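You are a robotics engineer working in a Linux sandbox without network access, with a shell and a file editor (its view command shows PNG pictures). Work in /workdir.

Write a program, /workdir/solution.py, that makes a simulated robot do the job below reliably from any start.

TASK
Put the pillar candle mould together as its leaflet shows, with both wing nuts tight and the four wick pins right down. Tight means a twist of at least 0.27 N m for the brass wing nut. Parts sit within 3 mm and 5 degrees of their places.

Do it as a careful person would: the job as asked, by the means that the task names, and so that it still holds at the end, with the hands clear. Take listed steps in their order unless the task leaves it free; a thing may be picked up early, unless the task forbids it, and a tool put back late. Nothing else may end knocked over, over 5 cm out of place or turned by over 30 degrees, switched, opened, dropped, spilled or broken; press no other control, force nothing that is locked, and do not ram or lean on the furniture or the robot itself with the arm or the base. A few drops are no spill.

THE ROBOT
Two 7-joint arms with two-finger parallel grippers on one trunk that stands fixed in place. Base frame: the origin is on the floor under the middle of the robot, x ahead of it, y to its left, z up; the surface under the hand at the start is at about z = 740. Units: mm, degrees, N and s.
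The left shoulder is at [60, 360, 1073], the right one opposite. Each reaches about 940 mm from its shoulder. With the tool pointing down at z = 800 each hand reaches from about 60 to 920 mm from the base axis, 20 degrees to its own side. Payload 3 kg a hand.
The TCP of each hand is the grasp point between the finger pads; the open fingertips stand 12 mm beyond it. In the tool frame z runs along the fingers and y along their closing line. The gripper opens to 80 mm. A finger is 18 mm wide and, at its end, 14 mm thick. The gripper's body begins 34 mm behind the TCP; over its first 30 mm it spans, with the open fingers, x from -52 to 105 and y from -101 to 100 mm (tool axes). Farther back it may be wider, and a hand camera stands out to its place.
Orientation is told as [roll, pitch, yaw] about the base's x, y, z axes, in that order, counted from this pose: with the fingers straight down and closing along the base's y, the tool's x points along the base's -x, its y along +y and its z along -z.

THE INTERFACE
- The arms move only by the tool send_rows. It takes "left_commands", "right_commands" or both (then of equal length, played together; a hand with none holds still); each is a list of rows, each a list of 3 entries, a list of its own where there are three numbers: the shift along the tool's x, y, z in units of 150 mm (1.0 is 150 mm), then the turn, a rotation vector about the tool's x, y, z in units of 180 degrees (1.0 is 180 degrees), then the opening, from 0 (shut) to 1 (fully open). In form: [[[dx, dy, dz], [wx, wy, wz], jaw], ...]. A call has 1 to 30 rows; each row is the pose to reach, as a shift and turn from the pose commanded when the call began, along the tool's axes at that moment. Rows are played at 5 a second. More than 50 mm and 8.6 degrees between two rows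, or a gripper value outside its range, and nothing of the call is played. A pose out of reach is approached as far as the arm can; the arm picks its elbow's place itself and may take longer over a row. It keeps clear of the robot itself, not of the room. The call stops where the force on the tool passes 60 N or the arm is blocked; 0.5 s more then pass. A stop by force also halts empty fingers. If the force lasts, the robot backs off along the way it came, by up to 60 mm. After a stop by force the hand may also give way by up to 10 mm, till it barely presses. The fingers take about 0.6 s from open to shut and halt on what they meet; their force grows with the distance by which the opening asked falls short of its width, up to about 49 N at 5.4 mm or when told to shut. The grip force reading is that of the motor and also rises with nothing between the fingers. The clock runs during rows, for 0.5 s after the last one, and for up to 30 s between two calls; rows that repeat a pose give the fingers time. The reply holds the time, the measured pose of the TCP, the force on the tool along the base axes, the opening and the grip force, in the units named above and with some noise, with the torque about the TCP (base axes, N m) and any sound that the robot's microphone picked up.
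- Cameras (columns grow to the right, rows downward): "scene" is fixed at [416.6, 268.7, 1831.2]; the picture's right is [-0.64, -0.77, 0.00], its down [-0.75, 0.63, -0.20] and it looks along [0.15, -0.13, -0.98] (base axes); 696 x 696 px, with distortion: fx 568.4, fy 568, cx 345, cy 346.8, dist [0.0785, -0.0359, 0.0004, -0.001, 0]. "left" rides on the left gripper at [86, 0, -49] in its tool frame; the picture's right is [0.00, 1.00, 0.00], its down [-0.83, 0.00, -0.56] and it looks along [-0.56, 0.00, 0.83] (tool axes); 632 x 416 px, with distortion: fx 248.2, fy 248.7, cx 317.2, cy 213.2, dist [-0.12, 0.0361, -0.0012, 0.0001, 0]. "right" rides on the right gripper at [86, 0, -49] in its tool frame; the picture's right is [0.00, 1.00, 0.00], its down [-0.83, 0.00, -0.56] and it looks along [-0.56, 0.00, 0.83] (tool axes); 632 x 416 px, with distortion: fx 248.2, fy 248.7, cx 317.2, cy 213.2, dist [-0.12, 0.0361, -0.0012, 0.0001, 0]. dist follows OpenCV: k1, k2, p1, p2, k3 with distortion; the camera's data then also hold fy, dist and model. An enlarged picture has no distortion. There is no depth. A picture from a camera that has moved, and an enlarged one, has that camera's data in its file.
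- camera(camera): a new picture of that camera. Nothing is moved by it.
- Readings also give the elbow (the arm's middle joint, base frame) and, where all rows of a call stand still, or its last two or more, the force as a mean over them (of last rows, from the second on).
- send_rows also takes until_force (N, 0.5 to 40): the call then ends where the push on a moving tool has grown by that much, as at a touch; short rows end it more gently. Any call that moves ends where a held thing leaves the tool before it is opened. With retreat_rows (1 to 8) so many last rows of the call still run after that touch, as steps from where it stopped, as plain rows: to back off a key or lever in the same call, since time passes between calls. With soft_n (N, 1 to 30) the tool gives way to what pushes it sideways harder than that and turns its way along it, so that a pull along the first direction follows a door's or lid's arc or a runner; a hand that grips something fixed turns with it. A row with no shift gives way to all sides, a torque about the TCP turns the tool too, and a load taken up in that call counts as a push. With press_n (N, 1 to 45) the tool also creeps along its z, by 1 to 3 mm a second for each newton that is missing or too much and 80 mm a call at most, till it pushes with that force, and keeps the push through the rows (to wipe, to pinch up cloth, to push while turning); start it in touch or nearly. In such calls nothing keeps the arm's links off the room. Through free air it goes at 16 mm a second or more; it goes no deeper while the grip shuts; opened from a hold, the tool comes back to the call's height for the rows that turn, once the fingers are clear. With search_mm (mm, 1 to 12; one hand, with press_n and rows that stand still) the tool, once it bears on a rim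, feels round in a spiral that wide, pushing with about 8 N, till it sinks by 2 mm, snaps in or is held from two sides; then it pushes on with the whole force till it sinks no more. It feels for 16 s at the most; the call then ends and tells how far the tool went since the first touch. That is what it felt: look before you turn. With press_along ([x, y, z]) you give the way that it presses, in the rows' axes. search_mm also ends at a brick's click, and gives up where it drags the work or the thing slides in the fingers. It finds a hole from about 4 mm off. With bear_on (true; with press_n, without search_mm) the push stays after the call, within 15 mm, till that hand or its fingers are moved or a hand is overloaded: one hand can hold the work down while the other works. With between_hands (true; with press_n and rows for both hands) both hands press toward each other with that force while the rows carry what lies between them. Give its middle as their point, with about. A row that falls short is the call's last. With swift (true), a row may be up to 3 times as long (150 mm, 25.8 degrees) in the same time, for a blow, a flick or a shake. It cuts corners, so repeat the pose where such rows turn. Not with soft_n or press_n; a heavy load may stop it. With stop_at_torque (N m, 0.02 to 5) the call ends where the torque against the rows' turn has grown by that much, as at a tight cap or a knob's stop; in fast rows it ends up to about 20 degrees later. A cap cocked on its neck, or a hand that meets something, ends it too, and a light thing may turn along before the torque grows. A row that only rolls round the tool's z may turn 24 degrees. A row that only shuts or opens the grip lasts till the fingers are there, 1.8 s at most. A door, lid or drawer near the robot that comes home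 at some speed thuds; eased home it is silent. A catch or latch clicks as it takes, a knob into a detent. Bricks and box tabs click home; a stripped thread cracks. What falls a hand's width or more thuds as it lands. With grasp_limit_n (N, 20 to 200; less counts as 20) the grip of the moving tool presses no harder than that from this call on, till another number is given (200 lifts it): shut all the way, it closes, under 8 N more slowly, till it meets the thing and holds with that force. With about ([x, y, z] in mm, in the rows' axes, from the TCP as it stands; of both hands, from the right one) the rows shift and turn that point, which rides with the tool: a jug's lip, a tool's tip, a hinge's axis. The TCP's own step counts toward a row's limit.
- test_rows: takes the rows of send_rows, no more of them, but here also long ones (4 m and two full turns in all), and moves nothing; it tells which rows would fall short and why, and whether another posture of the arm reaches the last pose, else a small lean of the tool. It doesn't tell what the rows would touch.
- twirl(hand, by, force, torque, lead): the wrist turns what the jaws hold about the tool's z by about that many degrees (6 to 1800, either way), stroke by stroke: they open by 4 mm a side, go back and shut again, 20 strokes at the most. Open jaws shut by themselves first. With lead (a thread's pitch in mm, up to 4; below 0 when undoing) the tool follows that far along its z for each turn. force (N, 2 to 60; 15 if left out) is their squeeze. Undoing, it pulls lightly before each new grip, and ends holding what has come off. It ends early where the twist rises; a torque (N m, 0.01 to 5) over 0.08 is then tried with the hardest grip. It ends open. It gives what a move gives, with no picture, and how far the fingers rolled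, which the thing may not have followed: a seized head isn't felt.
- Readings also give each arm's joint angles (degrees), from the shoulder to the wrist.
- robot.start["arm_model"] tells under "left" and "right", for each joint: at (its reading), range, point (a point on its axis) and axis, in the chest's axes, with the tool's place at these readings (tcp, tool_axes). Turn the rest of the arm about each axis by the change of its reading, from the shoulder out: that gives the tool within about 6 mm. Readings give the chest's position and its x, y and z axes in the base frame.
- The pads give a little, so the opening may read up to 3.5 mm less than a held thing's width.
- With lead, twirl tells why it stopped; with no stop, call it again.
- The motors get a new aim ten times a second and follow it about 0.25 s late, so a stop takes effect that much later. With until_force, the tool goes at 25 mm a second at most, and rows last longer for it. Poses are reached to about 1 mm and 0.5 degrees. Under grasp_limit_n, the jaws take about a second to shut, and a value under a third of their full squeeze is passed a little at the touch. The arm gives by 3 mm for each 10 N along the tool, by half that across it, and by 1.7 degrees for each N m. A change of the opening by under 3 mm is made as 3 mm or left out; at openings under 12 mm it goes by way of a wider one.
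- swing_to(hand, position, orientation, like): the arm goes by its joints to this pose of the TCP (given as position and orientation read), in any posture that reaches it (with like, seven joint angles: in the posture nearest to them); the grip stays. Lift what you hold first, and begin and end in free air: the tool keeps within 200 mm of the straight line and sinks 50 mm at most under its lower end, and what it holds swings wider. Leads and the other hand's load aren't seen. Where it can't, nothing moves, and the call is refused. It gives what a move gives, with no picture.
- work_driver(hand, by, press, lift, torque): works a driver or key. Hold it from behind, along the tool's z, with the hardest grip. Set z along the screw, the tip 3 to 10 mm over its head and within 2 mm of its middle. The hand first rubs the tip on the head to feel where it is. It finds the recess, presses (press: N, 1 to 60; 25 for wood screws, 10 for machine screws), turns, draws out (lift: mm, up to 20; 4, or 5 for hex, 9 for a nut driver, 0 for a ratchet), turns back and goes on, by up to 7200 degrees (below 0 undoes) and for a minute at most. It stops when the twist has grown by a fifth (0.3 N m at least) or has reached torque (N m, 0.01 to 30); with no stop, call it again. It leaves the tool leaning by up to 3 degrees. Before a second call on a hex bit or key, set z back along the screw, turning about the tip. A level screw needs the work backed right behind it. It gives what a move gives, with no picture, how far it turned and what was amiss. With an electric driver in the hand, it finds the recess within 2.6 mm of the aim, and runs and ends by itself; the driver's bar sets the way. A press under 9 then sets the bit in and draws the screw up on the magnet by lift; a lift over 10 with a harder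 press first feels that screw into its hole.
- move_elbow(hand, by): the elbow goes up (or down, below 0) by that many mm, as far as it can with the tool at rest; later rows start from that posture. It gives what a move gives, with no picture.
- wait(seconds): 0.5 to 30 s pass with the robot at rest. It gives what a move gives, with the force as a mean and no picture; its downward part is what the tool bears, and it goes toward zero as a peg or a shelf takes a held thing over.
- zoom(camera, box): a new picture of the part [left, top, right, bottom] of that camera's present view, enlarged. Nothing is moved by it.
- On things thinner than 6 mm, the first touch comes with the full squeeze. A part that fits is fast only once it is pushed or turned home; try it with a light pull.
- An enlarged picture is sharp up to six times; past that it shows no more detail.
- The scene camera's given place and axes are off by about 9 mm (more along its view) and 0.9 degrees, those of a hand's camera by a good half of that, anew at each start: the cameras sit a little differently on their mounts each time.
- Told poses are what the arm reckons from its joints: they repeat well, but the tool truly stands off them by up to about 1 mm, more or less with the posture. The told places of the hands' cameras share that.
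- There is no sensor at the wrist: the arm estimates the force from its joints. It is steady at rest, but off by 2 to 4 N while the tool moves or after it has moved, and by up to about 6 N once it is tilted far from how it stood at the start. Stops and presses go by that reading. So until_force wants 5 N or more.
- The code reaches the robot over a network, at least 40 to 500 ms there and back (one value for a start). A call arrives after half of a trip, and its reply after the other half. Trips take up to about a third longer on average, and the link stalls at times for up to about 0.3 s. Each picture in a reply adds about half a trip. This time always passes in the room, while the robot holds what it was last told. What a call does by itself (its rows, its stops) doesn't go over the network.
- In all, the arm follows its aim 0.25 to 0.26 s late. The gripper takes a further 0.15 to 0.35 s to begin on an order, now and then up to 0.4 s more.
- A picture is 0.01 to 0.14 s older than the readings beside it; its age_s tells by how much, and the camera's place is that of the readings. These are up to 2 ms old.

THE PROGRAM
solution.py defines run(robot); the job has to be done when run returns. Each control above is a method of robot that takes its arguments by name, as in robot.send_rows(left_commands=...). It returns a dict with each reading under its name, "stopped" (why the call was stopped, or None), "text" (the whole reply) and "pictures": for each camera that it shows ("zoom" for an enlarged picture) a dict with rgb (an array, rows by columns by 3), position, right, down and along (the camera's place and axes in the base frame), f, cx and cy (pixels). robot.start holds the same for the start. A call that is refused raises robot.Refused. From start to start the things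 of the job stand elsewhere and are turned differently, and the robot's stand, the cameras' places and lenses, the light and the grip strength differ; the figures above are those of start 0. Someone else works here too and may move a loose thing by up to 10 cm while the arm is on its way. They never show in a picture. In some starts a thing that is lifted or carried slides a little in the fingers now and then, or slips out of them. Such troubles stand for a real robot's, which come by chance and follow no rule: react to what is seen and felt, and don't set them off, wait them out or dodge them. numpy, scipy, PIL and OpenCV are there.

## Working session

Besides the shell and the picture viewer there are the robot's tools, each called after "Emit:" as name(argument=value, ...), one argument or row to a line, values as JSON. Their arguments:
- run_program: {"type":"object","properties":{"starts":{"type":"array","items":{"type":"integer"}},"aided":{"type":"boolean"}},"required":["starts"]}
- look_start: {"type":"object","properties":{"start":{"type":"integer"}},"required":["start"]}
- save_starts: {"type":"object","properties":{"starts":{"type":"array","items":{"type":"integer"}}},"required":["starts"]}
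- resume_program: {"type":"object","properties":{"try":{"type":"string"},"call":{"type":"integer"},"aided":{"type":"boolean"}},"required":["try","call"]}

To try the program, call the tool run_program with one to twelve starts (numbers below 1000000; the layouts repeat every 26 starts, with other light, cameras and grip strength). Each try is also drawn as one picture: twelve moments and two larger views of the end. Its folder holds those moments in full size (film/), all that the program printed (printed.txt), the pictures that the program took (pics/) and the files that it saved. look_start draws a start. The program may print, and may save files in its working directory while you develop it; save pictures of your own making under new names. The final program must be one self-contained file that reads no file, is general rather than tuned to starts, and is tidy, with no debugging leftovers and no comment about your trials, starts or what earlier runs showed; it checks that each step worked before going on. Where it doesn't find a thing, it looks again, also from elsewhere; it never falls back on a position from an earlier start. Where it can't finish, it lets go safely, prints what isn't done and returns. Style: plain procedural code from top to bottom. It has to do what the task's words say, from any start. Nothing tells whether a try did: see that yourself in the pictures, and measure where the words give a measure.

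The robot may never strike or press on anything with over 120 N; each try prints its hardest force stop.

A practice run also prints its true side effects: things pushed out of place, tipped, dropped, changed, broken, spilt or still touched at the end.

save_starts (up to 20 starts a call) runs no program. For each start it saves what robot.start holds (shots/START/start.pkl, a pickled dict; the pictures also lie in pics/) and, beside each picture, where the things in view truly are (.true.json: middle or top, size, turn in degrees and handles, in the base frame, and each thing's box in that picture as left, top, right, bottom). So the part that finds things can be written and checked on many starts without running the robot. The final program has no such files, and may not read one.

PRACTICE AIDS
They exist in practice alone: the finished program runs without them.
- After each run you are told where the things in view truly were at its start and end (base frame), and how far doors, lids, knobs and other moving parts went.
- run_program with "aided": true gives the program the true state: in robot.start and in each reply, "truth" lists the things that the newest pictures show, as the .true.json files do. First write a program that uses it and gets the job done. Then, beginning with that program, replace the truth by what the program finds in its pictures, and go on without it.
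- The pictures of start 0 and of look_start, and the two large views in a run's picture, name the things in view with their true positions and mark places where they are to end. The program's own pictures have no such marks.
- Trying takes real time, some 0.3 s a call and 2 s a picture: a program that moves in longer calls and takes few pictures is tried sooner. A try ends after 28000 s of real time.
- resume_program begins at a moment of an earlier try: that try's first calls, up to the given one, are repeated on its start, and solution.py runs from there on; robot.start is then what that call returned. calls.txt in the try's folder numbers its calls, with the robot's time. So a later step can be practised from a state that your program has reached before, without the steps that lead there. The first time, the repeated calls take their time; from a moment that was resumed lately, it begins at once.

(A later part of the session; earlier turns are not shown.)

```bash
cd /workdir/dev; sed -n 1291,1720p ../solution.py
```

```text
    return cheapest([grip for hand in SIDE for grip in grips(part, hand)], WIDTH[part.kind] + 13, part)


def hover(way):
    """The place above a pose from where a part is looked at, as high as the arm reaches."""
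    heights = [height for height in (70, 55, 40) if stretch(way.hand, way.position + height * UP, way.attitude) < FULL_STRETCH]
    return way.position + max(heights, default=30) * UP


def approach(part, way):
    """Goes above a pose at a part and looks where exactly the part is, from elsewhere if it is hidden from there."""
    opening, place = S.jaw[way.hand], middle_of(part)
    travel(way.hand, hover(way), way.attitude)
    spread = (5, 5, 0.2, 1.5, 1.5, 3) if part.kind == "pin" or lean(part.pose) > 5 else (5, 5, 0.2, 0.1, 0.1, 3)
    if not sight(part, [look(way.hand, extent(part), 25)], spread, 12):
        part.sure = examine(part, place)
        if not part.sure or length(middle_of(part) - place) > 12:
            raise Trouble("the " + part.kind + " is not where it was")
        S.jaw[way.hand] = opening
        travel(way.hand, hover(way), way.attitude)


def edge_distance(points):
    """How far places lie from the left edge of the table."""
    return S.bench_width - carry(inverse(S.bench), points)[..., 1]


def rolls(part):
    return part.kind in ("tube", "pin") and lean(part.pose) > 45


def touches(part, short):
    """The ways to set the shut finger tips on the top of a part, so far short of its middle, or flat on a pin's shaft."""
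    top = vec(*middle_of(part)[:2], min(extent(part)[:, 2].max(), floor_under(part) + (17 if part.kind == "plug" else 99)))
    slants = (0, 9, -9, 15, -15, 22, -22, 29, -29, 36, -36)
    for hand in SIDE:
        outward = turn("z", bearing(hand, top))[:, 0]
        for attitude in block(yaws(hand, top, 8), (*slants, 44, 52), slants):
            cost, down = length(attitude[1:]) / 10 + 10 * (hand == "right"), frame(attitude)[:, 2]
            if part.kind == "pin":
                for along in (15, 35, 55, 75):
                    lift = 2 + TIP * abs(down @ part.pose[1][:, 2])
                    yield hand, carry(part.pose, (0, 0, along)) - TIP * down + lift * UP, attitude, cost + abs(attitude[2]) / 2
            elif part.kind != "guide" or abs(attitude[1] * attitude[2]) > 200:  # only a corner catches between the spokes
                yield hand, top - lowest_tip(attitude) - short * outward, attitude, cost


def pushes(part, shift):
    """The ways to set the shut fingers down about 10 mm behind a part, to push it in this direction."""
    ahead, middle = shift / length(shift), middle_of(part)
    behind = middle + (((extent(part) - middle) @ ahead).min() - 22) * ahead
    for hand in SIDE:
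        for attitude in block(heading(shift) + np.arange(-360, 361, 90), (0, 15, -15, 25, -25, 45), (0, 15, -15)):
            position = vec(*behind[:2], floor_under(part) + 2.5) - lowest_tip(attitude)
            yield hand, position, attitude, abs(attitude[1]) / 10 + abs(attitude[2]) / 3 + 10 * (hand == "right")


def helpful_shifts(part):
    """The clear ways along the table to places where a part can be gripped, the best first."""
    pose, points, around, found = part.pose, extent(part)[::5] + 2 * UP, obstacles(part), []
    grazing = min(gaps(points, around).min(), 0) - 3
    for direction in ring(1, 0)[::3] @ (turn("z", grip_yaw(part)) if rolls(part) else S.stand[1]).T:
        for distance in (40, 80, 130, 200, 280):
            part.pose = pose[0] + distance * direction, pose[1]
            on_table = edge_distance(extent(part)).min() > 20 and extent(part)[:, 0].min() > 340
            if not on_table or gaps(swept(points, distance * direction), around).min() < grazing:
                break
            grip = best_grip(part)
            found += [(grip.cost + distance / 10, distance * direction)] if grip else []
            if grip and grip.cost < 15:
                break
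    part.pose = pose
    return [shift for _, shift in sorted(found, key=lambda entry: entry[0])]


def best_stroke(part, short):
    """How to slide a part to where it can be gripped, as (way, stroke, whether it is pushed rather than dragged by its top)."""
    shifts, around = helpful_shifts(part), obstacles(part)
    for shift in shifts[:20]:
        stroke = shift * (1 + 10 / length(shift))
        way = cheapest(pushes(part, shift), 0, part, stroke)
        if way and cheapest([(way.hand, way.position, way.attitude, 0)], 0):
            return way, stroke, True
    ways = [way for way in touches(part, short) if in_reach(*way[:3]) and gaps(hull_points(*way[:3], 0), around).min() > 0.5]
    shifts = [shift for shift in shifts if not rolls(part) or abs(wrap(heading(shift) - grip_yaw(part), 180)) < 5]
    for shift in shifts + [25 * shift / length(shift) for shift in shifts]:
        way = cheapest(ways, 0, part, shift)
        if way:
            return way, shift, False
    return None


def draw_in(part, way, stroke, pushing):
    """Slides a part that cannot be gripped where it lies towards a place where it can."""
    hand, planned, S.jaw[way.hand] = way.hand, extent(part).mean(0), 60
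    approach(part, way)
    position = way.position + extent(part).mean(0) - planned
    if length(position - way.position) > 2.5 and not cheapest([(hand, position, way.attitude, 0)], 0, part):
        return
    set_jaws(hand, 0)
    go(hand, vec(*position[:2], S.at[hand][2]))
    part.sure = False
    move(hand, position - (0 if pushing else 15) * UP, step=3, until_force=7)
    if S.at[hand][2] > position[2] + 6:
        S.balked.append((position, way.attitude))
        raise Trouble("the fingers do not get down to the " + part.kind)
    position[2] = S.at[hand][2] - (0 if pushing else 3)
    go(hand, position)
    move(hand, position + stroke, step=4, until_force=15)
    go(hand, S.at[hand] + 50 * UP)
    part.pose = part.pose[0] + stroke * (0.9 if pushing else 0.6), part.pose[1]
    confirm(part)


def pick(part, grip):
    """Grips a part. Returns False if the grip does not suit the part as it is seen from close by."""
    hand, attitude = grip.hand, grip.attitude
    offset, planned = grip.position - grip_point(part, attitude), grip_yaw(part)
    S.jaw[hand] = WIDTH[part.kind] + 13
    approach(part, grip)
    position = grip_point(part, attitude) + offset
    if part.kind in KEYED or ASKEW < lean(part.pose) < 180 - ASKEW:
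        attitude[0] += wrap(grip_yaw(part) - planned, 180)
    if not cheapest([(hand, position, attitude, 0)], S.jaw[hand], part):
        return False
    go(hand, vec(*position[:2], S.at[hand][2]), attitude)
    part.sure = False
    if move(hand, position, step=8, until_force=10) and length(S.at[hand] - position) > 2.5:
        S.balked.append((position, attitude))
        raise Trouble("the fingers do not get down to the " + part.kind)
    set_jaws(hand, 0, grasp_limit_n=20 if part.kind == "nut" and lean(part.pose) > 45 else 200)
    if not gripped(part, hand):
        set_jaws(hand, WIDTH[part.kind] + 13)
        raise Trouble("the grip on the " + part.kind + " failed")
    shift, axes = chain(inverse(tool_pose(hand)), part.pose)
    if part.kind == "pin" or part.kind not in KEYED and lean(part.pose) > 5:
        square = axes[:, 2] * ((1, 0, 1) if abs(axes[1, 2]) < 0.7 else (0, 1, 0))
        straighten = Rotation.align_vectors([square], [axes[:, 2]])[0].as_matrix()
        shift, axes = straighten @ shift, straighten @ axes
    shift[1] = -GRIP_HEIGHT[part.kind] * axes[1, 2]
    part.hand, part.held = hand, (shift, axes if part.kind in KEYED else axes @ turn("z", heading(axes[1]) - 90))
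    return True


def carrying(part, place, yaw):
    """The tool's position and attitude that stand a held part upright at a place."""
    x, y, z = part.held[1][:, 2]
    attitude = vec(yaw, heading((np.hypot(y, z), x)), heading((-z, -y)))
    return place - frame(attitude) @ part.held[0], attitude


def let_go(part):
    hand = part.hand
    part.pose = chain(tool_pose(hand), part.held)
    set_jaws(hand, WIDTH[part.kind] + 11)
    part.held = None
    go(hand, S.at[hand] + 60 * UP, step=20)


def free_spots(near, hand):
    """Places on the table with much room round them, that this hand and the left one reach from straight above."""
    around = obstacles()
    tall = np.vstack([around[around[:, 7] > S.table + 30], slab(S.stand, (148, 37), ROD_TOP)])
    spots = block(np.arange(460, 740, 20), np.arange(-100, 520, 20), (S.table,))
    spots = spots[edge_distance(spots) > 70]
    room = np.array([min(gaps(spot[None], around).min() + 45, gaps(spot[None], tall).min(), 115) for spot in spots])
    distance = np.max([length((spots - SHOULDER[side])[:, :2]) for side in ("left", hand)], axis=0)
    worth = room - length(spots - near) / 40 - (distance - 720).clip(0)
    for _ in range(6):
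        best = spots[worth.argmax()]
        yield best, (115 - worth.max()) / 10
        worth[length(spots - best) < 70] = -np.inf


def load_points(part, position, attitude):
    return carry(chain((position, frame(attitude)), part.held), np.vstack(solids_of(part.kind)))


def resting(part, spot, attitude):
    """Where the tool has to be for its load to touch the table at a spot."""
    points = load_points(part, np.zeros(3), attitude)
    return spot - (*points[:, :2].mean(0), points[:, 2].min())


def regrip_cost(kind, spot, top):
    """How awkward it is to stand up a part that lies at a spot with its top to that heading."""
    yaw, tilt = (top, 50) if kind in ("tube", "pin") else (top + 180, -15)
    ways = [[("left", spot + 17 * UP, (wrap(yaw + off + 60) - 60, tilt, 0), 0)] for off in (-15, 15)]
    return sum(getattr(cheapest(way, WIDTH[kind] + 13), "cost", 50) for way in ways)


def landings(part):
    """The ways to put a held part down: upright, else on its side, else as it was taken."""
    x, _, z = part.held[1][:, 2]
    erect, hand, around = heading((-z, x)), part.hand, obstacles()
    for spot, crowding in free_spots(part.pose[0], hand):
        again = {}
        for tilt in {S.att[hand][1].round(), *range(-55, 66, 5), erect if abs(erect) < 55 else 0}:
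            slant = lean(chain((spot, frame((0, tilt, 0))), part.held))
            if slant < FALLS_UPRIGHT[part.kind]:
                cost = slant
            elif (0 if part.kind == "pin" else 78) < slant < 101 or abs(slant - lean(part.pose)) < 3:
                cost = 100 + abs(slant - 87) + 3 * max(slant - 92, 0)
            else:
                continue
            drop = max(S.table + 1.5 - resting(part, spot, (0, tilt, 0))[2] - (HAND @ frame((0, tilt, 0))[2]).min(), 0)
            for yaw in yaws(hand, spot, 15) if drop < (9 if lean(part.pose) > 135 else 1) else ():
                attitude, extra = (yaw, tilt, 0), crowding + drop
                position = resting(part, spot, attitude) + drop * UP
                if cost >= 100:  # it has to be taken up again as it will lie
                    top = round(heading(frame(attitude) @ part.held[1][:, 2]) / 15) * 15
                    if top not in again:
                        again[top] = regrip_cost(part.kind, spot, top)
                    extra += again[top]
                if gaps(load_points(part, position, attitude), around).min() > 10:
                    yield hand, position, attitude, cost + extra


def set_down(part):
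    """Puts a held part down on a free spot, as nearly upright as the hand can."""
    landing = cheapest(landings(part), WIDTH[part.kind] + 11)
    if not landing:
        raise Trouble("there is no room to put the " + part.kind + " down")
    hand, attitude = part.hand, landing.attitude
    spot = landing.position - resting(part, np.zeros(3), attitude)
    travel(hand, landing.position + 12 * UP, attitude)
    beyond = 0.7 if check_load(part) else 8
    move(hand, resting(part, spot, attitude) - beyond * UP, step=3, until_force=8)
    let_go(part)
    if lean(part.pose) < 6 and part.kind != "pin":
        part.pose, part.sure = stood_on_table(part.pose), True
    else:
        confirm(part)


# ---------------------------------------------------------------- putting parts in their places

def occupant(kind, seat):
    return next((part for part in S.parts if part.kind == kind and part.seat == seat), None)


def host_of(kind, seat):
    """The part that receives this one; None where the stand does."""
    return occupant(HOST.get(kind), 0 if HOST.get(kind) == "plate" else seat)


def home(kind, seat):
    """Where a part's foot belongs: centred on what receives it."""
    host, centre = host_of(kind, seat), carry(S.stand, (seat, 0, 0))
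    if host and kind != "nut":
        centre = carry(host.pose, (seat * (kind == "guide"), 0, 0))
    return vec(*centre[:2], S.table + HOME[kind])


def on_mould(part):
    points = np.vstack([extent(part), extent(part).mean(0)])
    return (abs(carry(inverse(S.stand), points)[:, :2]) < (140, PLATE_WIDTH / 2)).all(1).any()


def sits_at(part, place, short, slack):
    """Whether a part stands upright in a place or at most so far short of it, with that much slack to the side."""
    off = part.pose[0] - place
    return length(off[:2]) < slack and -2.8 < off[2] < short + 2.8 and lean(part.pose) < 4


def seen_in_place(part, views=None, short=0.0):
    """Whether a part is seen in its place in the mould, or at most that much short of it."""
    place, nut = home(part.kind, part.seat), part.kind == "nut"
    guess = upright(place + np.clip(part.pose[0][2] - place[2], 0, short) * UP, heading((part.pose if nut else S.stand)[1][:, 0]))
    spread = (0.7, 0.7, 2, 0.3, 0.3, 10) if nut else (1.5, 1.5, 0.3 + short / 4, 0.7, 0.7, 1)
    for angle in range(0, 180 if nut else 1, 20):
        part.pose = chain(guess, upright((0, 0, 0), angle))
        views = views or [look(part.hand, extent(part), 15)]
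        if sight(part, views, spread, 3 + short / 3, needed=0.6 if nut else 0.5):
            return sits_at(part, place, short, 6 if nut else 2.8)  # a nut so near to its rod can only be on it
    return False


def shift_mould(pose):
    for part in S.parts:
        if part.seat is not None:
            part.pose = chain(pose, chain(inverse(S.stand), part.pose))
    S.stand = pose


def look_at_mould():
    """Pictures of the mould from both its long sides. Notes where it stands now."""
    views, across = [], heading(S.stand[1][:, 0]) + vec(-90, 90)
    S.jaw["left"] = 80
    for yaw in sorted(across, key=lambda angle: abs(angle - S.att["left"][0])):
        travel("left", S.stand[0] + 190 * UP, (yaw, 0, 0))
        views.append(look("left", carry(S.stand, block((-150, 150), (-40, 40), (0, ROD_TOP))), 10))
    for reach in (12, 0):
        pose, quality, _ = fit(views, SHAPES["stand"], S.stand, (4, 4, 0.05, 0.02, 0.02, 2), reach, rods(S.stand) + silhouettes())
        if quality < 0.45:
            raise Trouble("the stand is not where it was")
        shift_mould(pose)
    return views


def best_seating(part, seat):
    """The best way to hold a part in its place, or None if this grip does not allow any."""
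    kind, hand, place = part.kind, part.hand, home(part.kind, seat)
    choices = {"plate": heading(S.stand[1][:, 0]) + vec(-90, 90), "nut": [bearing(hand, place) + 70]}
    ways = [carrying(part, place + {"plate": 5, "pin": 21}.get(kind, 1) * UP, yaw) for yaw in choices.get(kind, yaws(hand, place, 6))]
    _, tilt, roll = ways[0][1]
    if np.hypot(tilt, roll) > (57 if kind in ("plate", "pin") else 23) or hand == "right" and kind not in ("plate", "pin"):
        return None
    if kind == "pin" and length(part.held[0]) < 95:  # held by its shaft
        return None
    if kind == "guide" and tilt < -15 or kind == "pin" and tilt > 49:  # the hand's camera would see it edge-on or end-on
        return None
    return cheapest([(hand, *way, 0) for way in ways], WIDTH[kind] + 11)


def neighbours(part, moved):
    """The loose parts round this one that can be taken and have not been moved yet, the nearest first."""
    others = [other for kind in ("plug", "tube", "guide") for other in loose(kind) if all(other is not one for one in [part, *moved])]
    others.sort(key=lambda other: length(other.pose[0] - part.pose[0]))
    return [other for other in others if length(other.pose[0] - part.pose[0]) < 250 and best_grip(other)]


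def in_the_way(other, part):
    """Whether a part could be gripped if the other one were gone."""
    pose, other.pose = other.pose, upright((0, 0, 0))
    grip, other.pose = best_grip(part), pose
    return bool(grip)


def make_room(part, moved):
    """Moves what keeps the hand from a part, or else slides the part itself: by its near side only if nothing else helps."""
    others = neighbours(part, moved)
    culprits = [other for other in others if in_the_way(other, part)]
    for short in () if culprits else (0,) if others else (0, 4, 8):
        stroke = best_stroke(part, short)
        if stroke:
            return draw_in(part, *stroke)
    if not others:
        part.sure = False
        raise Trouble("there is no room to grip the " + part.kind)
    other = (culprits or others)[0]
    if pick(other, best_grip(other)):
        set_down(other)
        moved.append(other)


def take(part):
    """Takes a part up, after making room for the hand if need be."""
    moved = []
    for _ in range(14):
        grip = best_grip(part)
        if not grip:
            make_room(part, moved)
        elif pick(part, grip):
            return
    raise Trouble("the " + part.kind + " cannot be taken up")


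def fetch(part, seat):
    """Takes a part up so that it can go into its place, by way of a better spot if need be. Returns the yaw for it."""
    for _ in range(6):
        take(part)
        seating = best_seating(part, seat)
        if seating:
            return seating.attitude[0]
        set_down(part)
    raise Trouble("no grip on the " + part.kind + " suits its place")


def stand_nuts_up():
    """Stands lying nuts up on free spots while the mould is still too low to be in the way."""
    for nut in loose("nut"):
        grip = lean(nut.pose) > 45 and best_grip(nut)
        if grip and grip.cost < 50 and pick(nut, grip):
            set_down(nut)


def start_thread(nut, place, yaw):
    """Gives a held nut its first turn on the rod and pulls lightly. Returns whether the thread has taken."""
    for angle in (60, 120, 180, 240):
        go("left", *carrying(nut, place - (0.5 + THREAD_PITCH * angle / 360) * UP, yaw - angle), rest=0)
    pause()
    low = reading("left", "position")
    go("left", low + 2.5 * UP, rest=3)
    rise = reading("left", "position")[2] - low[2]
    go("left", low)
    return rise < 1.3


def arm_error(part, seat, view):
    """How far off its known place the mould appears from the arm's present posture."""
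    host = host_of(part.kind, seat)
    shape, pose = (visible_shape(host), host.pose) if host else (SHAPES["stand"], S.stand)
    blockers = [piece for piece in rods(S.stand) + silhouettes(host) if piece[:, 2].max() > pose[0][2] + 12]
    seen, quality, _ = fit([view], shape, pose, (0.3, 0.3, 0.01, 0.01, 0.01, 0.01), 0, blockers)
    if part.kind == "pin" and quality < 0.45:
        raise Trouble("the guide for the pin is not in its place")
    return (seen[0] - pose[0]) * (quality > 0.6 and length(seen[0] - pose[0]) < 2)


def insert(part, seat, yaw):
    """Lowers a held part into its place, feeling for it, and lets go."""
    kind, hand, place = part.kind, part.hand, home(part.kind, seat)
    short = LATER.get(kind, 0)
    position, attitude = carrying(part, place, yaw)
    travel(hand, position + (ENTRY[kind] + 12) * UP, attitude)
    for offset in ((0, 0), (0, 0), (1, 0), (-1, 0), (0, 1), (0, -1), (2.4, 0), (-2.4, 0), (0, 2), (0, -2)):
        view = check_load(part)
        if not view:
            raise Trouble("the " + kind + " is not made out in the fingers")
        target = place + arm_error(part, seat, view) + turn("z", yaw)[:, :2] @ offset
        if kind == "pin":
            find_tip(part, view)
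        if kind == "plate":
            yaw += wrap(heading(S.stand[1][:, 0]) - heading(frame(carrying(part, place, yaw)[1]) @ part.held[1][:, 0]), 180)
        position, attitude = carrying(part, target, yaw)
        go(hand, position + (ENTRY[kind] + 4) * UP, attitude)
        move(hand, position + (short - 5) * UP, step=5 if kind == "pin" else 2.5, until_force=14 if kind == "plate" else 8)
        if kind == "plug" and HIGHEST[kind] < reading(hand, "position")[2] - position[2] < 3:  # it may fit tightly
            move(hand, S.at[hand] - 16 * UP, step=1.5, until_force=25)
        rest = reading(hand, "position")[2] - position[2]
        if not gripped(part, hand):
            raise Trouble("the " + part.kind + " left the fingers")
        if rest < short + HIGHEST.get(kind, 3) and (kind != "nut" or start_thread(part, target + short * UP, yaw)):
            part.seat = seat
            return let_go(part)
        go(hand, position + (ENTRY[kind] + 8) * UP, step=10)
    raise Trouble("the " + kind + " does not go into its place")
```

```bash
cd /workdir/dev; sed -n 1721,2100p ../solution.py
```

```text
def twist_borne(hand):
    """Lets go of a nut and returns the twist that it bore. Each move shifts the reading, so the arm stays still."""
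    readings = []
    for _ in range(2):
        pause()
        readings.append(reading(hand, "torque")[2])
    set_jaws(hand, NUT_OPENING + 8)
    pause()
    return min(readings) - reading(hand, "torque")[2]


def twist_home(hand, end):
    """Pushes a nut round by its wings, at most to that yaw. Returns whether it has come tight."""
    place, idle, twist, tight = S.at[hand], reading(hand, "torque")[2], 0, False
    for _ in range(50):
        S.jaw[hand] = NUT_CAGE
        if twist < TIGHT / 2:
            move(hand, place, (end, 0, 0), swing=5, rest=0, stop_at_torque=TIGHT_ENOUGH, grasp_limit_n=35)
        move(hand, place, (S.att[hand][0] - 1.3, 0, 0), rest=0)
        twist = reading(hand, "torque")[2] - idle
        tight = twist > TIGHT and twist_borne(hand) > TIGHT_ENOUGH
        if tight or S.att[hand][0] < end + 1:
            break
    S.jaw[hand] = NUT_OPENING + 8 * tight
    return tight


def screw_down(nut, hand, gap=None):
    """Turns a nut half a turn at a time, with the fingers beside its wings: to that gap over the plate, or else tight."""
    place, heights = home("nut", nut.seat), np.zeros(0)
    end = bearing(hand, place) - (150 if hand == "left" else 75)
    nut.hand, S.jaw[hand] = hand, NUT_OPENING
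    go_round(hand, vec(*place[:2], nut.pose[0][2] + 40), (end, 0, 0))
    for _ in range(20 if gap else 7):
        if not seen_in_place(nut, None, LATER["nut"]):
            raise Trouble("the nut is not seen on its rod")
        heights, wings = np.r_[heights[-3:], nut.pose[0][2] - place[2]], heading(nut.pose[1][:, 0])
        to_go = (heights.mean() - gap) / THREAD_PITCH * 360 if gap else np.inf
        if to_go < 60:
            return
        off = (nut.pose[0] - place) * (1, 1, 0)  # the other hand's grip may have turned the mould a little
        place += off * (1 - 1.5 / max(length(off), 1.5))
        touch, foot = end + 40 + (wings - WING_PLAY - end - 40) % 180, place + heights.mean() * UP
        go(hand, None, (touch + 24, 0, 0), swing=23)
        raise_elbow(hand)
        go(hand, foot + 17 * UP, step=5, until_force=10)
        if gap:
            move(hand, None, (max(end, touch - to_go), 0, 0), swing=23, stop_at_torque=0.45)
        tight = not gap and twist_home(hand, end)
        yaw = S.att[hand][0]
        if move(hand, None, (yaw + 8, 0, 0), rest=0):  # the arm may take this for losing a load, and stop once
            go(hand, None, (yaw + 8, 0, 0), rest=0)
        heights -= THREAD_PITCH * (touch - yaw) / 360
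        nut.pose = upright(place + heights.mean() * UP, yaw + WING_PLAY)
        go(hand, foot + 40 * UP)
        if tight:
            return
    raise Trouble("the nut does not go down")


def over_own_nut(hand):
    """The pose over the nut on a hand's side, with the fingers across the plate and the camera away from the other hand."""
    return home("nut", OWN_ROD[hand]) + 45 * UP, vec(heading(S.stand[1][:, 0]) + 180 * (hand == "right"), 0, 0)


def stand_by(hand):
    S.jaw[hand] = PLATE_WIDTH + 16
    go_round(hand, *over_own_nut(hand))


def hold_mould(hand):
    """Grips the end of the plate by its edges."""
    go(hand, home("nut", OWN_ROD[hand]) + 2 * UP, step=5, until_force=10)
    if abs(set_jaws(hand, 0, grasp_limit_n=35) - PLATE_WIDTH) > 4:
        raise Trouble("the grip on the plate failed")


def release_mould(hand):
    set_jaws(hand, PLATE_WIDTH + 16)
    go(hand, S.at[hand] + 43 * UP, step=25)


def bring_mould_in_reach():
    """Slides the mould a little towards the right hand if that does not reach its nut."""
    for _ in range(3):
        place, attitude = over_own_nut("right")
        place += 2 * turn("z", bearing("right", place))[:, 0]
        shift = within_reach("right", place, [attitude]) - place
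        if not shift.any():
            return
        stand_by("left")
        hold_mould("left")
        go("left", S.at["left"] + shift * (1 + 10 / length(shift)), step=3)  # the far end lags behind
        release_mould("left")
        shift_mould((S.stand[0] + shift, S.stand[1]))
        look_at_mould()


def true_up_camera(hand):
    """Corrects a camera that was calibrated from afar, so that it shows the nut under it in one place from both sides."""
    nut, places = occupant("nut", OWN_ROD[hand]), []
    known = nut.pose
    for side in (105, -75):
        go(hand, over_own_nut(hand)[0], (bearing(hand, known[0]) + side, 0, 0))
        view = look(hand, extent(nut), 15)
        places += [nut.pose[0]] if sight(nut, [view], (3, 3, 3, 0.3, 0.3, 10), 8, needed=0.6) else []
        nut.pose = known
    if len(places) == 2:
        middle = np.mean(places, axis=0)
        S.mount_error[hand][:3] += vec(*(middle - places[1])[:2], known[0][2] - middle[2]) @ view.told[1]


def tighten_nuts():
    """Tightens the nuts by turns, each with the hand on its side while the other hand holds the mould."""
    bring_mould_in_reach()
    for hand in SIDE:
        stand_by(hand)
    true_up_camera("right")
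    for hand in ("right", "left") * 2:
        hold_mould(OTHER[hand])
        screw_down(occupant("nut", OWN_ROD[hand]), hand)
        release_mould(OTHER[hand])
        stand_by(hand)
    S.tight = True
    seen_in_place(occupant("plate", 0), look_at_mould())


def joggle_pin(hand, top):
    """Lifts a pin that has stuck askew a little, from two sides in turn, so that the flat pads set it upright."""
    for yaw in (bearing(hand, top) - SIDE[hand] * vec(0, 90)):
        S.jaw[hand] = WIDTH["pin"] + 11
        go(hand, top + 3 * UP, (yaw, 0, 0))
        go(hand, top - 12 * UP, step=3, until_force=10)
        set_jaws(hand, 0, grasp_limit_n=200)
        go(hand, top - 5 * UP, step=3)
        set_jaws(hand, WIDTH["pin"] + 11)
    go(hand, top + 10 * UP)
    set_jaws(hand, 0)


def press_down(part):
    """Presses a tube or a pin home with the finger tips, and feels how high it stands."""
    opening, height = (0, PIN_LENGTH) if part.kind == "pin" else (28, TUBE_HEIGHT)
    top = home(part.kind, part.seat) + (height + TIP) * UP
    way = cheapest([(hand, top, (yaw, 0, 0), 9 * (hand != part.hand)) for hand in SIDE for yaw in yaws(hand, top)], opening, part)
    if not way:
        raise Trouble("there is no room to press the " + part.kind + " down")
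    part.hand, S.jaw[way.hand] = way.hand, opening
    travel(way.hand, top + 45 * UP, way.attitude)
    set_jaws(way.hand, opening)
    go(way.hand, top + (LATER.get(part.kind, 0) + 12) * UP)
    for force in (10, 25, 40):
        touched = move(way.hand, top - (5 + force / 2.5) * UP, step=2.5, until_force=force)
        rest = reading(way.hand, "position")[2] - top[2]
        go(way.hand, top + (max(rest, 0) + 3) * UP)
        if rest < 0.8:
            break
        if part.kind == "pin" and force == 25 and rest > 2.5:
            joggle_pin(way.hand, top + rest * UP)
    part.pose = upright(home(part.kind, part.seat) + max(rest, 0) * UP)
    S.jaw[way.hand] = opening + 35
    go(way.hand, top + 45 * UP)
    if not touched or abs(rest) > 2.5:
        raise Trouble("the " + part.kind + " does not go right down")


def check_guide(guide):
    """Looks at a guide once more before its pin is fetched."""
    guide.hand, S.jaw["left"] = "left", 50
    travel("left", guide.pose[0] + 80 * UP, (S.att["left"][0], 0, 0))
    if not seen_in_place(guide):
        raise Trouble("a guide is no longer in its place")


def fit_part(kind, seat):
    """Fills one place of the mould and checks it."""
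    part = occupant(kind, seat)
    views = look_at_mould() if part and kind not in LATER else None
    if not part:
        if kind == "pin":
            check_guide(host_of(kind, seat))
        part = min(loose(kind), key=lambda one: getattr(best_grip(one), "cost", 2000) - 1000 * on_mould(one))
        insert(part, seat, fetch(part, seat))
    if kind == "nut":  # a nut that bears on the plate alone would lever it off the other rod
        park("right")
        screw_down(part, "left", 1.4)
        S.tight = False
    if kind in ("tube", "pin"):
        press_down(part)
    if not seen_in_place(part, views):
        raise Trouble("the " + kind + " is not seen in its place")
    part.done = part.sure = True


# ---------------------------------------------------------------- after a setback

def clear_hand(hand):
    """Puts down what a hand holds, opens it and lifts it."""
    pause()
    resync(hand)
    part = load_of(hand)
    if part:
        part.pose = chain(tool_pose(hand), part.held)
        if gripped(part, hand):
            try:
                return set_down(part)
            except Trouble as trouble:
                print("While putting down:", trouble)
                if gripped(part, hand):
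                    move(hand, vec(*S.at[hand][:2], S.table + 8), until_force=8)
        part.held = None
    set_jaws(hand, min(reading(hand, "opening") + 8, 80))
    go(hand, vec(*S.at[hand][:2], max(S.at[hand][2], S.table + 170)), step=20)


def find_mould():
    """Pictures of the mould, which is looked for from above if it has moved far."""
    try:
        return look_at_mould()
    except Trouble:
        kind, top = ("plate", HOME["nut"]) if occupant("plate", 0) else ("stand", STAND_TOP)
        place, axes = find_bar(overview(), kind, top)[1]
        shift_mould((vec(*place[:2], S.table), axes @ turn("z", 180 * (axes[:, 0] @ S.stand[1][:, 0] < 0))))
        return look_at_mould()


def audit_mould(views):
    """Checks the uppermost parts of the mould. Those that are not in place count as loose again."""
    roofed = any(part.kind == "plate" and on_mould(part) for part in S.parts)
    for kind, seat in reversed([(kind, seat) for kind, seats in PLACES.items() for seat in seats]):
        part, hosts = occupant(kind, seat), [host_of(other.kind, other.seat) for other in S.parts if other.seat is not None]
        if not part or any(host is part for host in hosts) or kind == "tube" and roofed:
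            continue
        part.sure = seen_in_place(part, views, 0 if part.done else LATER.get(kind, 0))
        if not part.sure:
            print("A", kind, "is not in its place.")
            part.seat, part.done = None, False


def overview(shift=(0, 0, 0)):
    S.jaw["left"] = 80
    travel("left", *LOOKOUTS[0])
    return look_round(shift)


def audit_loose_parts():
    """Doubts the loose parts that are no longer seen where they were."""
    views = overview()
    for kind in ("plug", "tube", "nut", "guide"):
        places = [xy for _, xy in spot(views, kind)]
        for part in loose(kind):
            part.sure &= any(length(xy - middle_of(part)[:2]) < 10 for xy in places)
    holder = find_holder(views)[1]
    if length(holder[0] - S.holder[0]) > 15:
        for pin in [pin for pin in loose("pin") if in_holder(pin.pose)]:
            pin.pose, pin.sure = chain(holder, chain(inverse(S.holder), pin.pose)), False
        S.holder = holder


def changed(kind, view, before):
    """Where a picture differs from the first one from that lookout, or where a part of this kind lay then."""
    tone, near = np.log(view.soft + 12), np.ones((5, 5))
    tone -= np.median(tone - before, axis=(0, 1))
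    excess = np.maximum(tone - cv2.dilate(before, near), cv2.erode(before, near) - tone).max(2)
    alike = [carry(pose, solid) for other, pose in S.laid_out if other == kind for solid in solids_of(kind)]
    return np.maximum(cv2.dilate(ramp(excess, 0.1, 0.2), near), cover(view, alike, 4))


def strays(part, views, compare):
    """The places that look like a lost part, the likeliest first. With compare, only where something has changed."""
    if part.kind == "plate":
        return [find_bar(views, "plate", top)[1][0] + 4 * UP for top in (PLATE_ON_REST, HOME["nut"])]
    colours = [colouring(part, view) * (changed(part.kind, view, before) if compare else 1)
               for view, before in zip(views, S.first_tones)]
    points = block(np.arange(200, 1000, 4), np.arange(-400, 700, 4), S.table + np.arange(8, 130, 8))
    points = points[abs(carry(inverse(S.bench), points)[:, 1] - S.bench_width / 2 + 90) < S.bench_width / 2 + 100]
    scores = patches(part.kind, views, colours, points) * (1 - length(points - part.pose[0]) / 1500)
    scores *= 1 - (points[:, 2] - S.table) / 600
    standing = [vec(*xy, S.table + TUBE_HEIGHT / 2) for score, xy in spot(views, "tube") if score > 0.3]
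    places = [place for place in standing if part.kind == "tube" and not taken(part, place)]
    while scores.max() > 0.12 and len(places) < 6:
        places.append(points[scores.argmax()])
        scores[length((points - places[-1]) * (1, 1, 0.4)) < 50] = 0
    return places


def search(part):
    """Looks for a part under where it was last, then all over the table from several places."""
    place, tried = middle_of(part), []
    if not in_holder(part.pose):
        around, radius = obstacles(part), PATCH[part.kind]
        while place[2] > S.table + radius and gaps(place[None], around).min() > radius / 2:
            place[2] -= 1
    if examine(part, place):
        return
    for shift in SHIFTS:
        places = strays(part, overview(shift), not any(shift))
        fresh = [place for place in places if all(length(place - old) > 30 for old in tried)][:3]
        tried += fresh
        if any(examine(part, place) for place in fresh):
            return
    raise Trouble("a " + part.kind + " is nowhere to be seen")


def locate(part):
    """Finds a part whose pose is in doubt, and notes if it has come to lie in a place of the mould that is due."""
    search(part)
    for kind, seat in open_places():
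        if kind == part.kind == kind_due() and not occupant(kind, seat):
            if sits_at(part, home(kind, seat), LATER.get(kind, 0), 5.5 if kind == "pin" else 2.8):
                part.seat = seat
    part.sure = True


def kind_due():
    return next((kind for kind, _ in open_places()), None)


def open_places():
    return [(kind, seat) for kind, seats in PLACES.items() for seat in seats if not getattr(occupant(kind, seat), "done", False)]


def gather():
    """Finds the loose parts that are in doubt, and takes stray ones off the mould. Returns whether any lay on it."""
    for part in S.parts:
        if part.seat is None and not part.sure:
            locate(part)
    left_there = ("plate", "pin") if kind_due() == "pin" else ("plate",)  # these go straight to their places
    astray = [part for part in S.parts if part.seat is None and part.kind not in left_there and on_mould(part)]
    for part in sorted(astray, key=lambda part: -middle_of(part)[2]):
        take(part)
        set_down(part)
    return bool(astray)


def look_things_over():
    for hand in SIDE:
        clear_hand(hand)
    views = find_mould()
    if open_places():
        audit_loose_parts()
    audit_mould(look_at_mould() if gather() else views)


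def assemble():
    """Fills the places in the leaflet's order, and looks everything over after a setback and at the end."""
    doubt, mishaps = False, 0
    while S.setbacks < 8 and mishaps < 25:
        try:
            if doubt or not open_places():
                look_things_over()
            gather()
            if not open_places():
                return
            kind, seat = open_places()[0]
            if kind == "tube":
                stand_nuts_up()
            if kind == "guide" and not S.tight:
                tighten_nuts()
            fit_part(kind, seat)
            doubt, S.setbacks = False, 0
        except (Trouble, S.robot.Refused) as trouble:
            print("Setback:", trouble)
            doubt, mishaps, S.setbacks = True, mishaps + 1, S.setbacks + 1


def run(robot):
    begin(robot)
    try:
        survey()
        assemble()
        for hand in SIDE:
            clear_hand(hand)
            park(hand)
    except (Trouble, robot.Refused) as trouble:
        print("Stopped:", trouble)
    missing = [kind for kind, _ in open_places()] + ["tightening the nuts"] * (not S.tight)
    print("Not done: " + ", ".join(missing) if missing else "The mould is put together.")
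```

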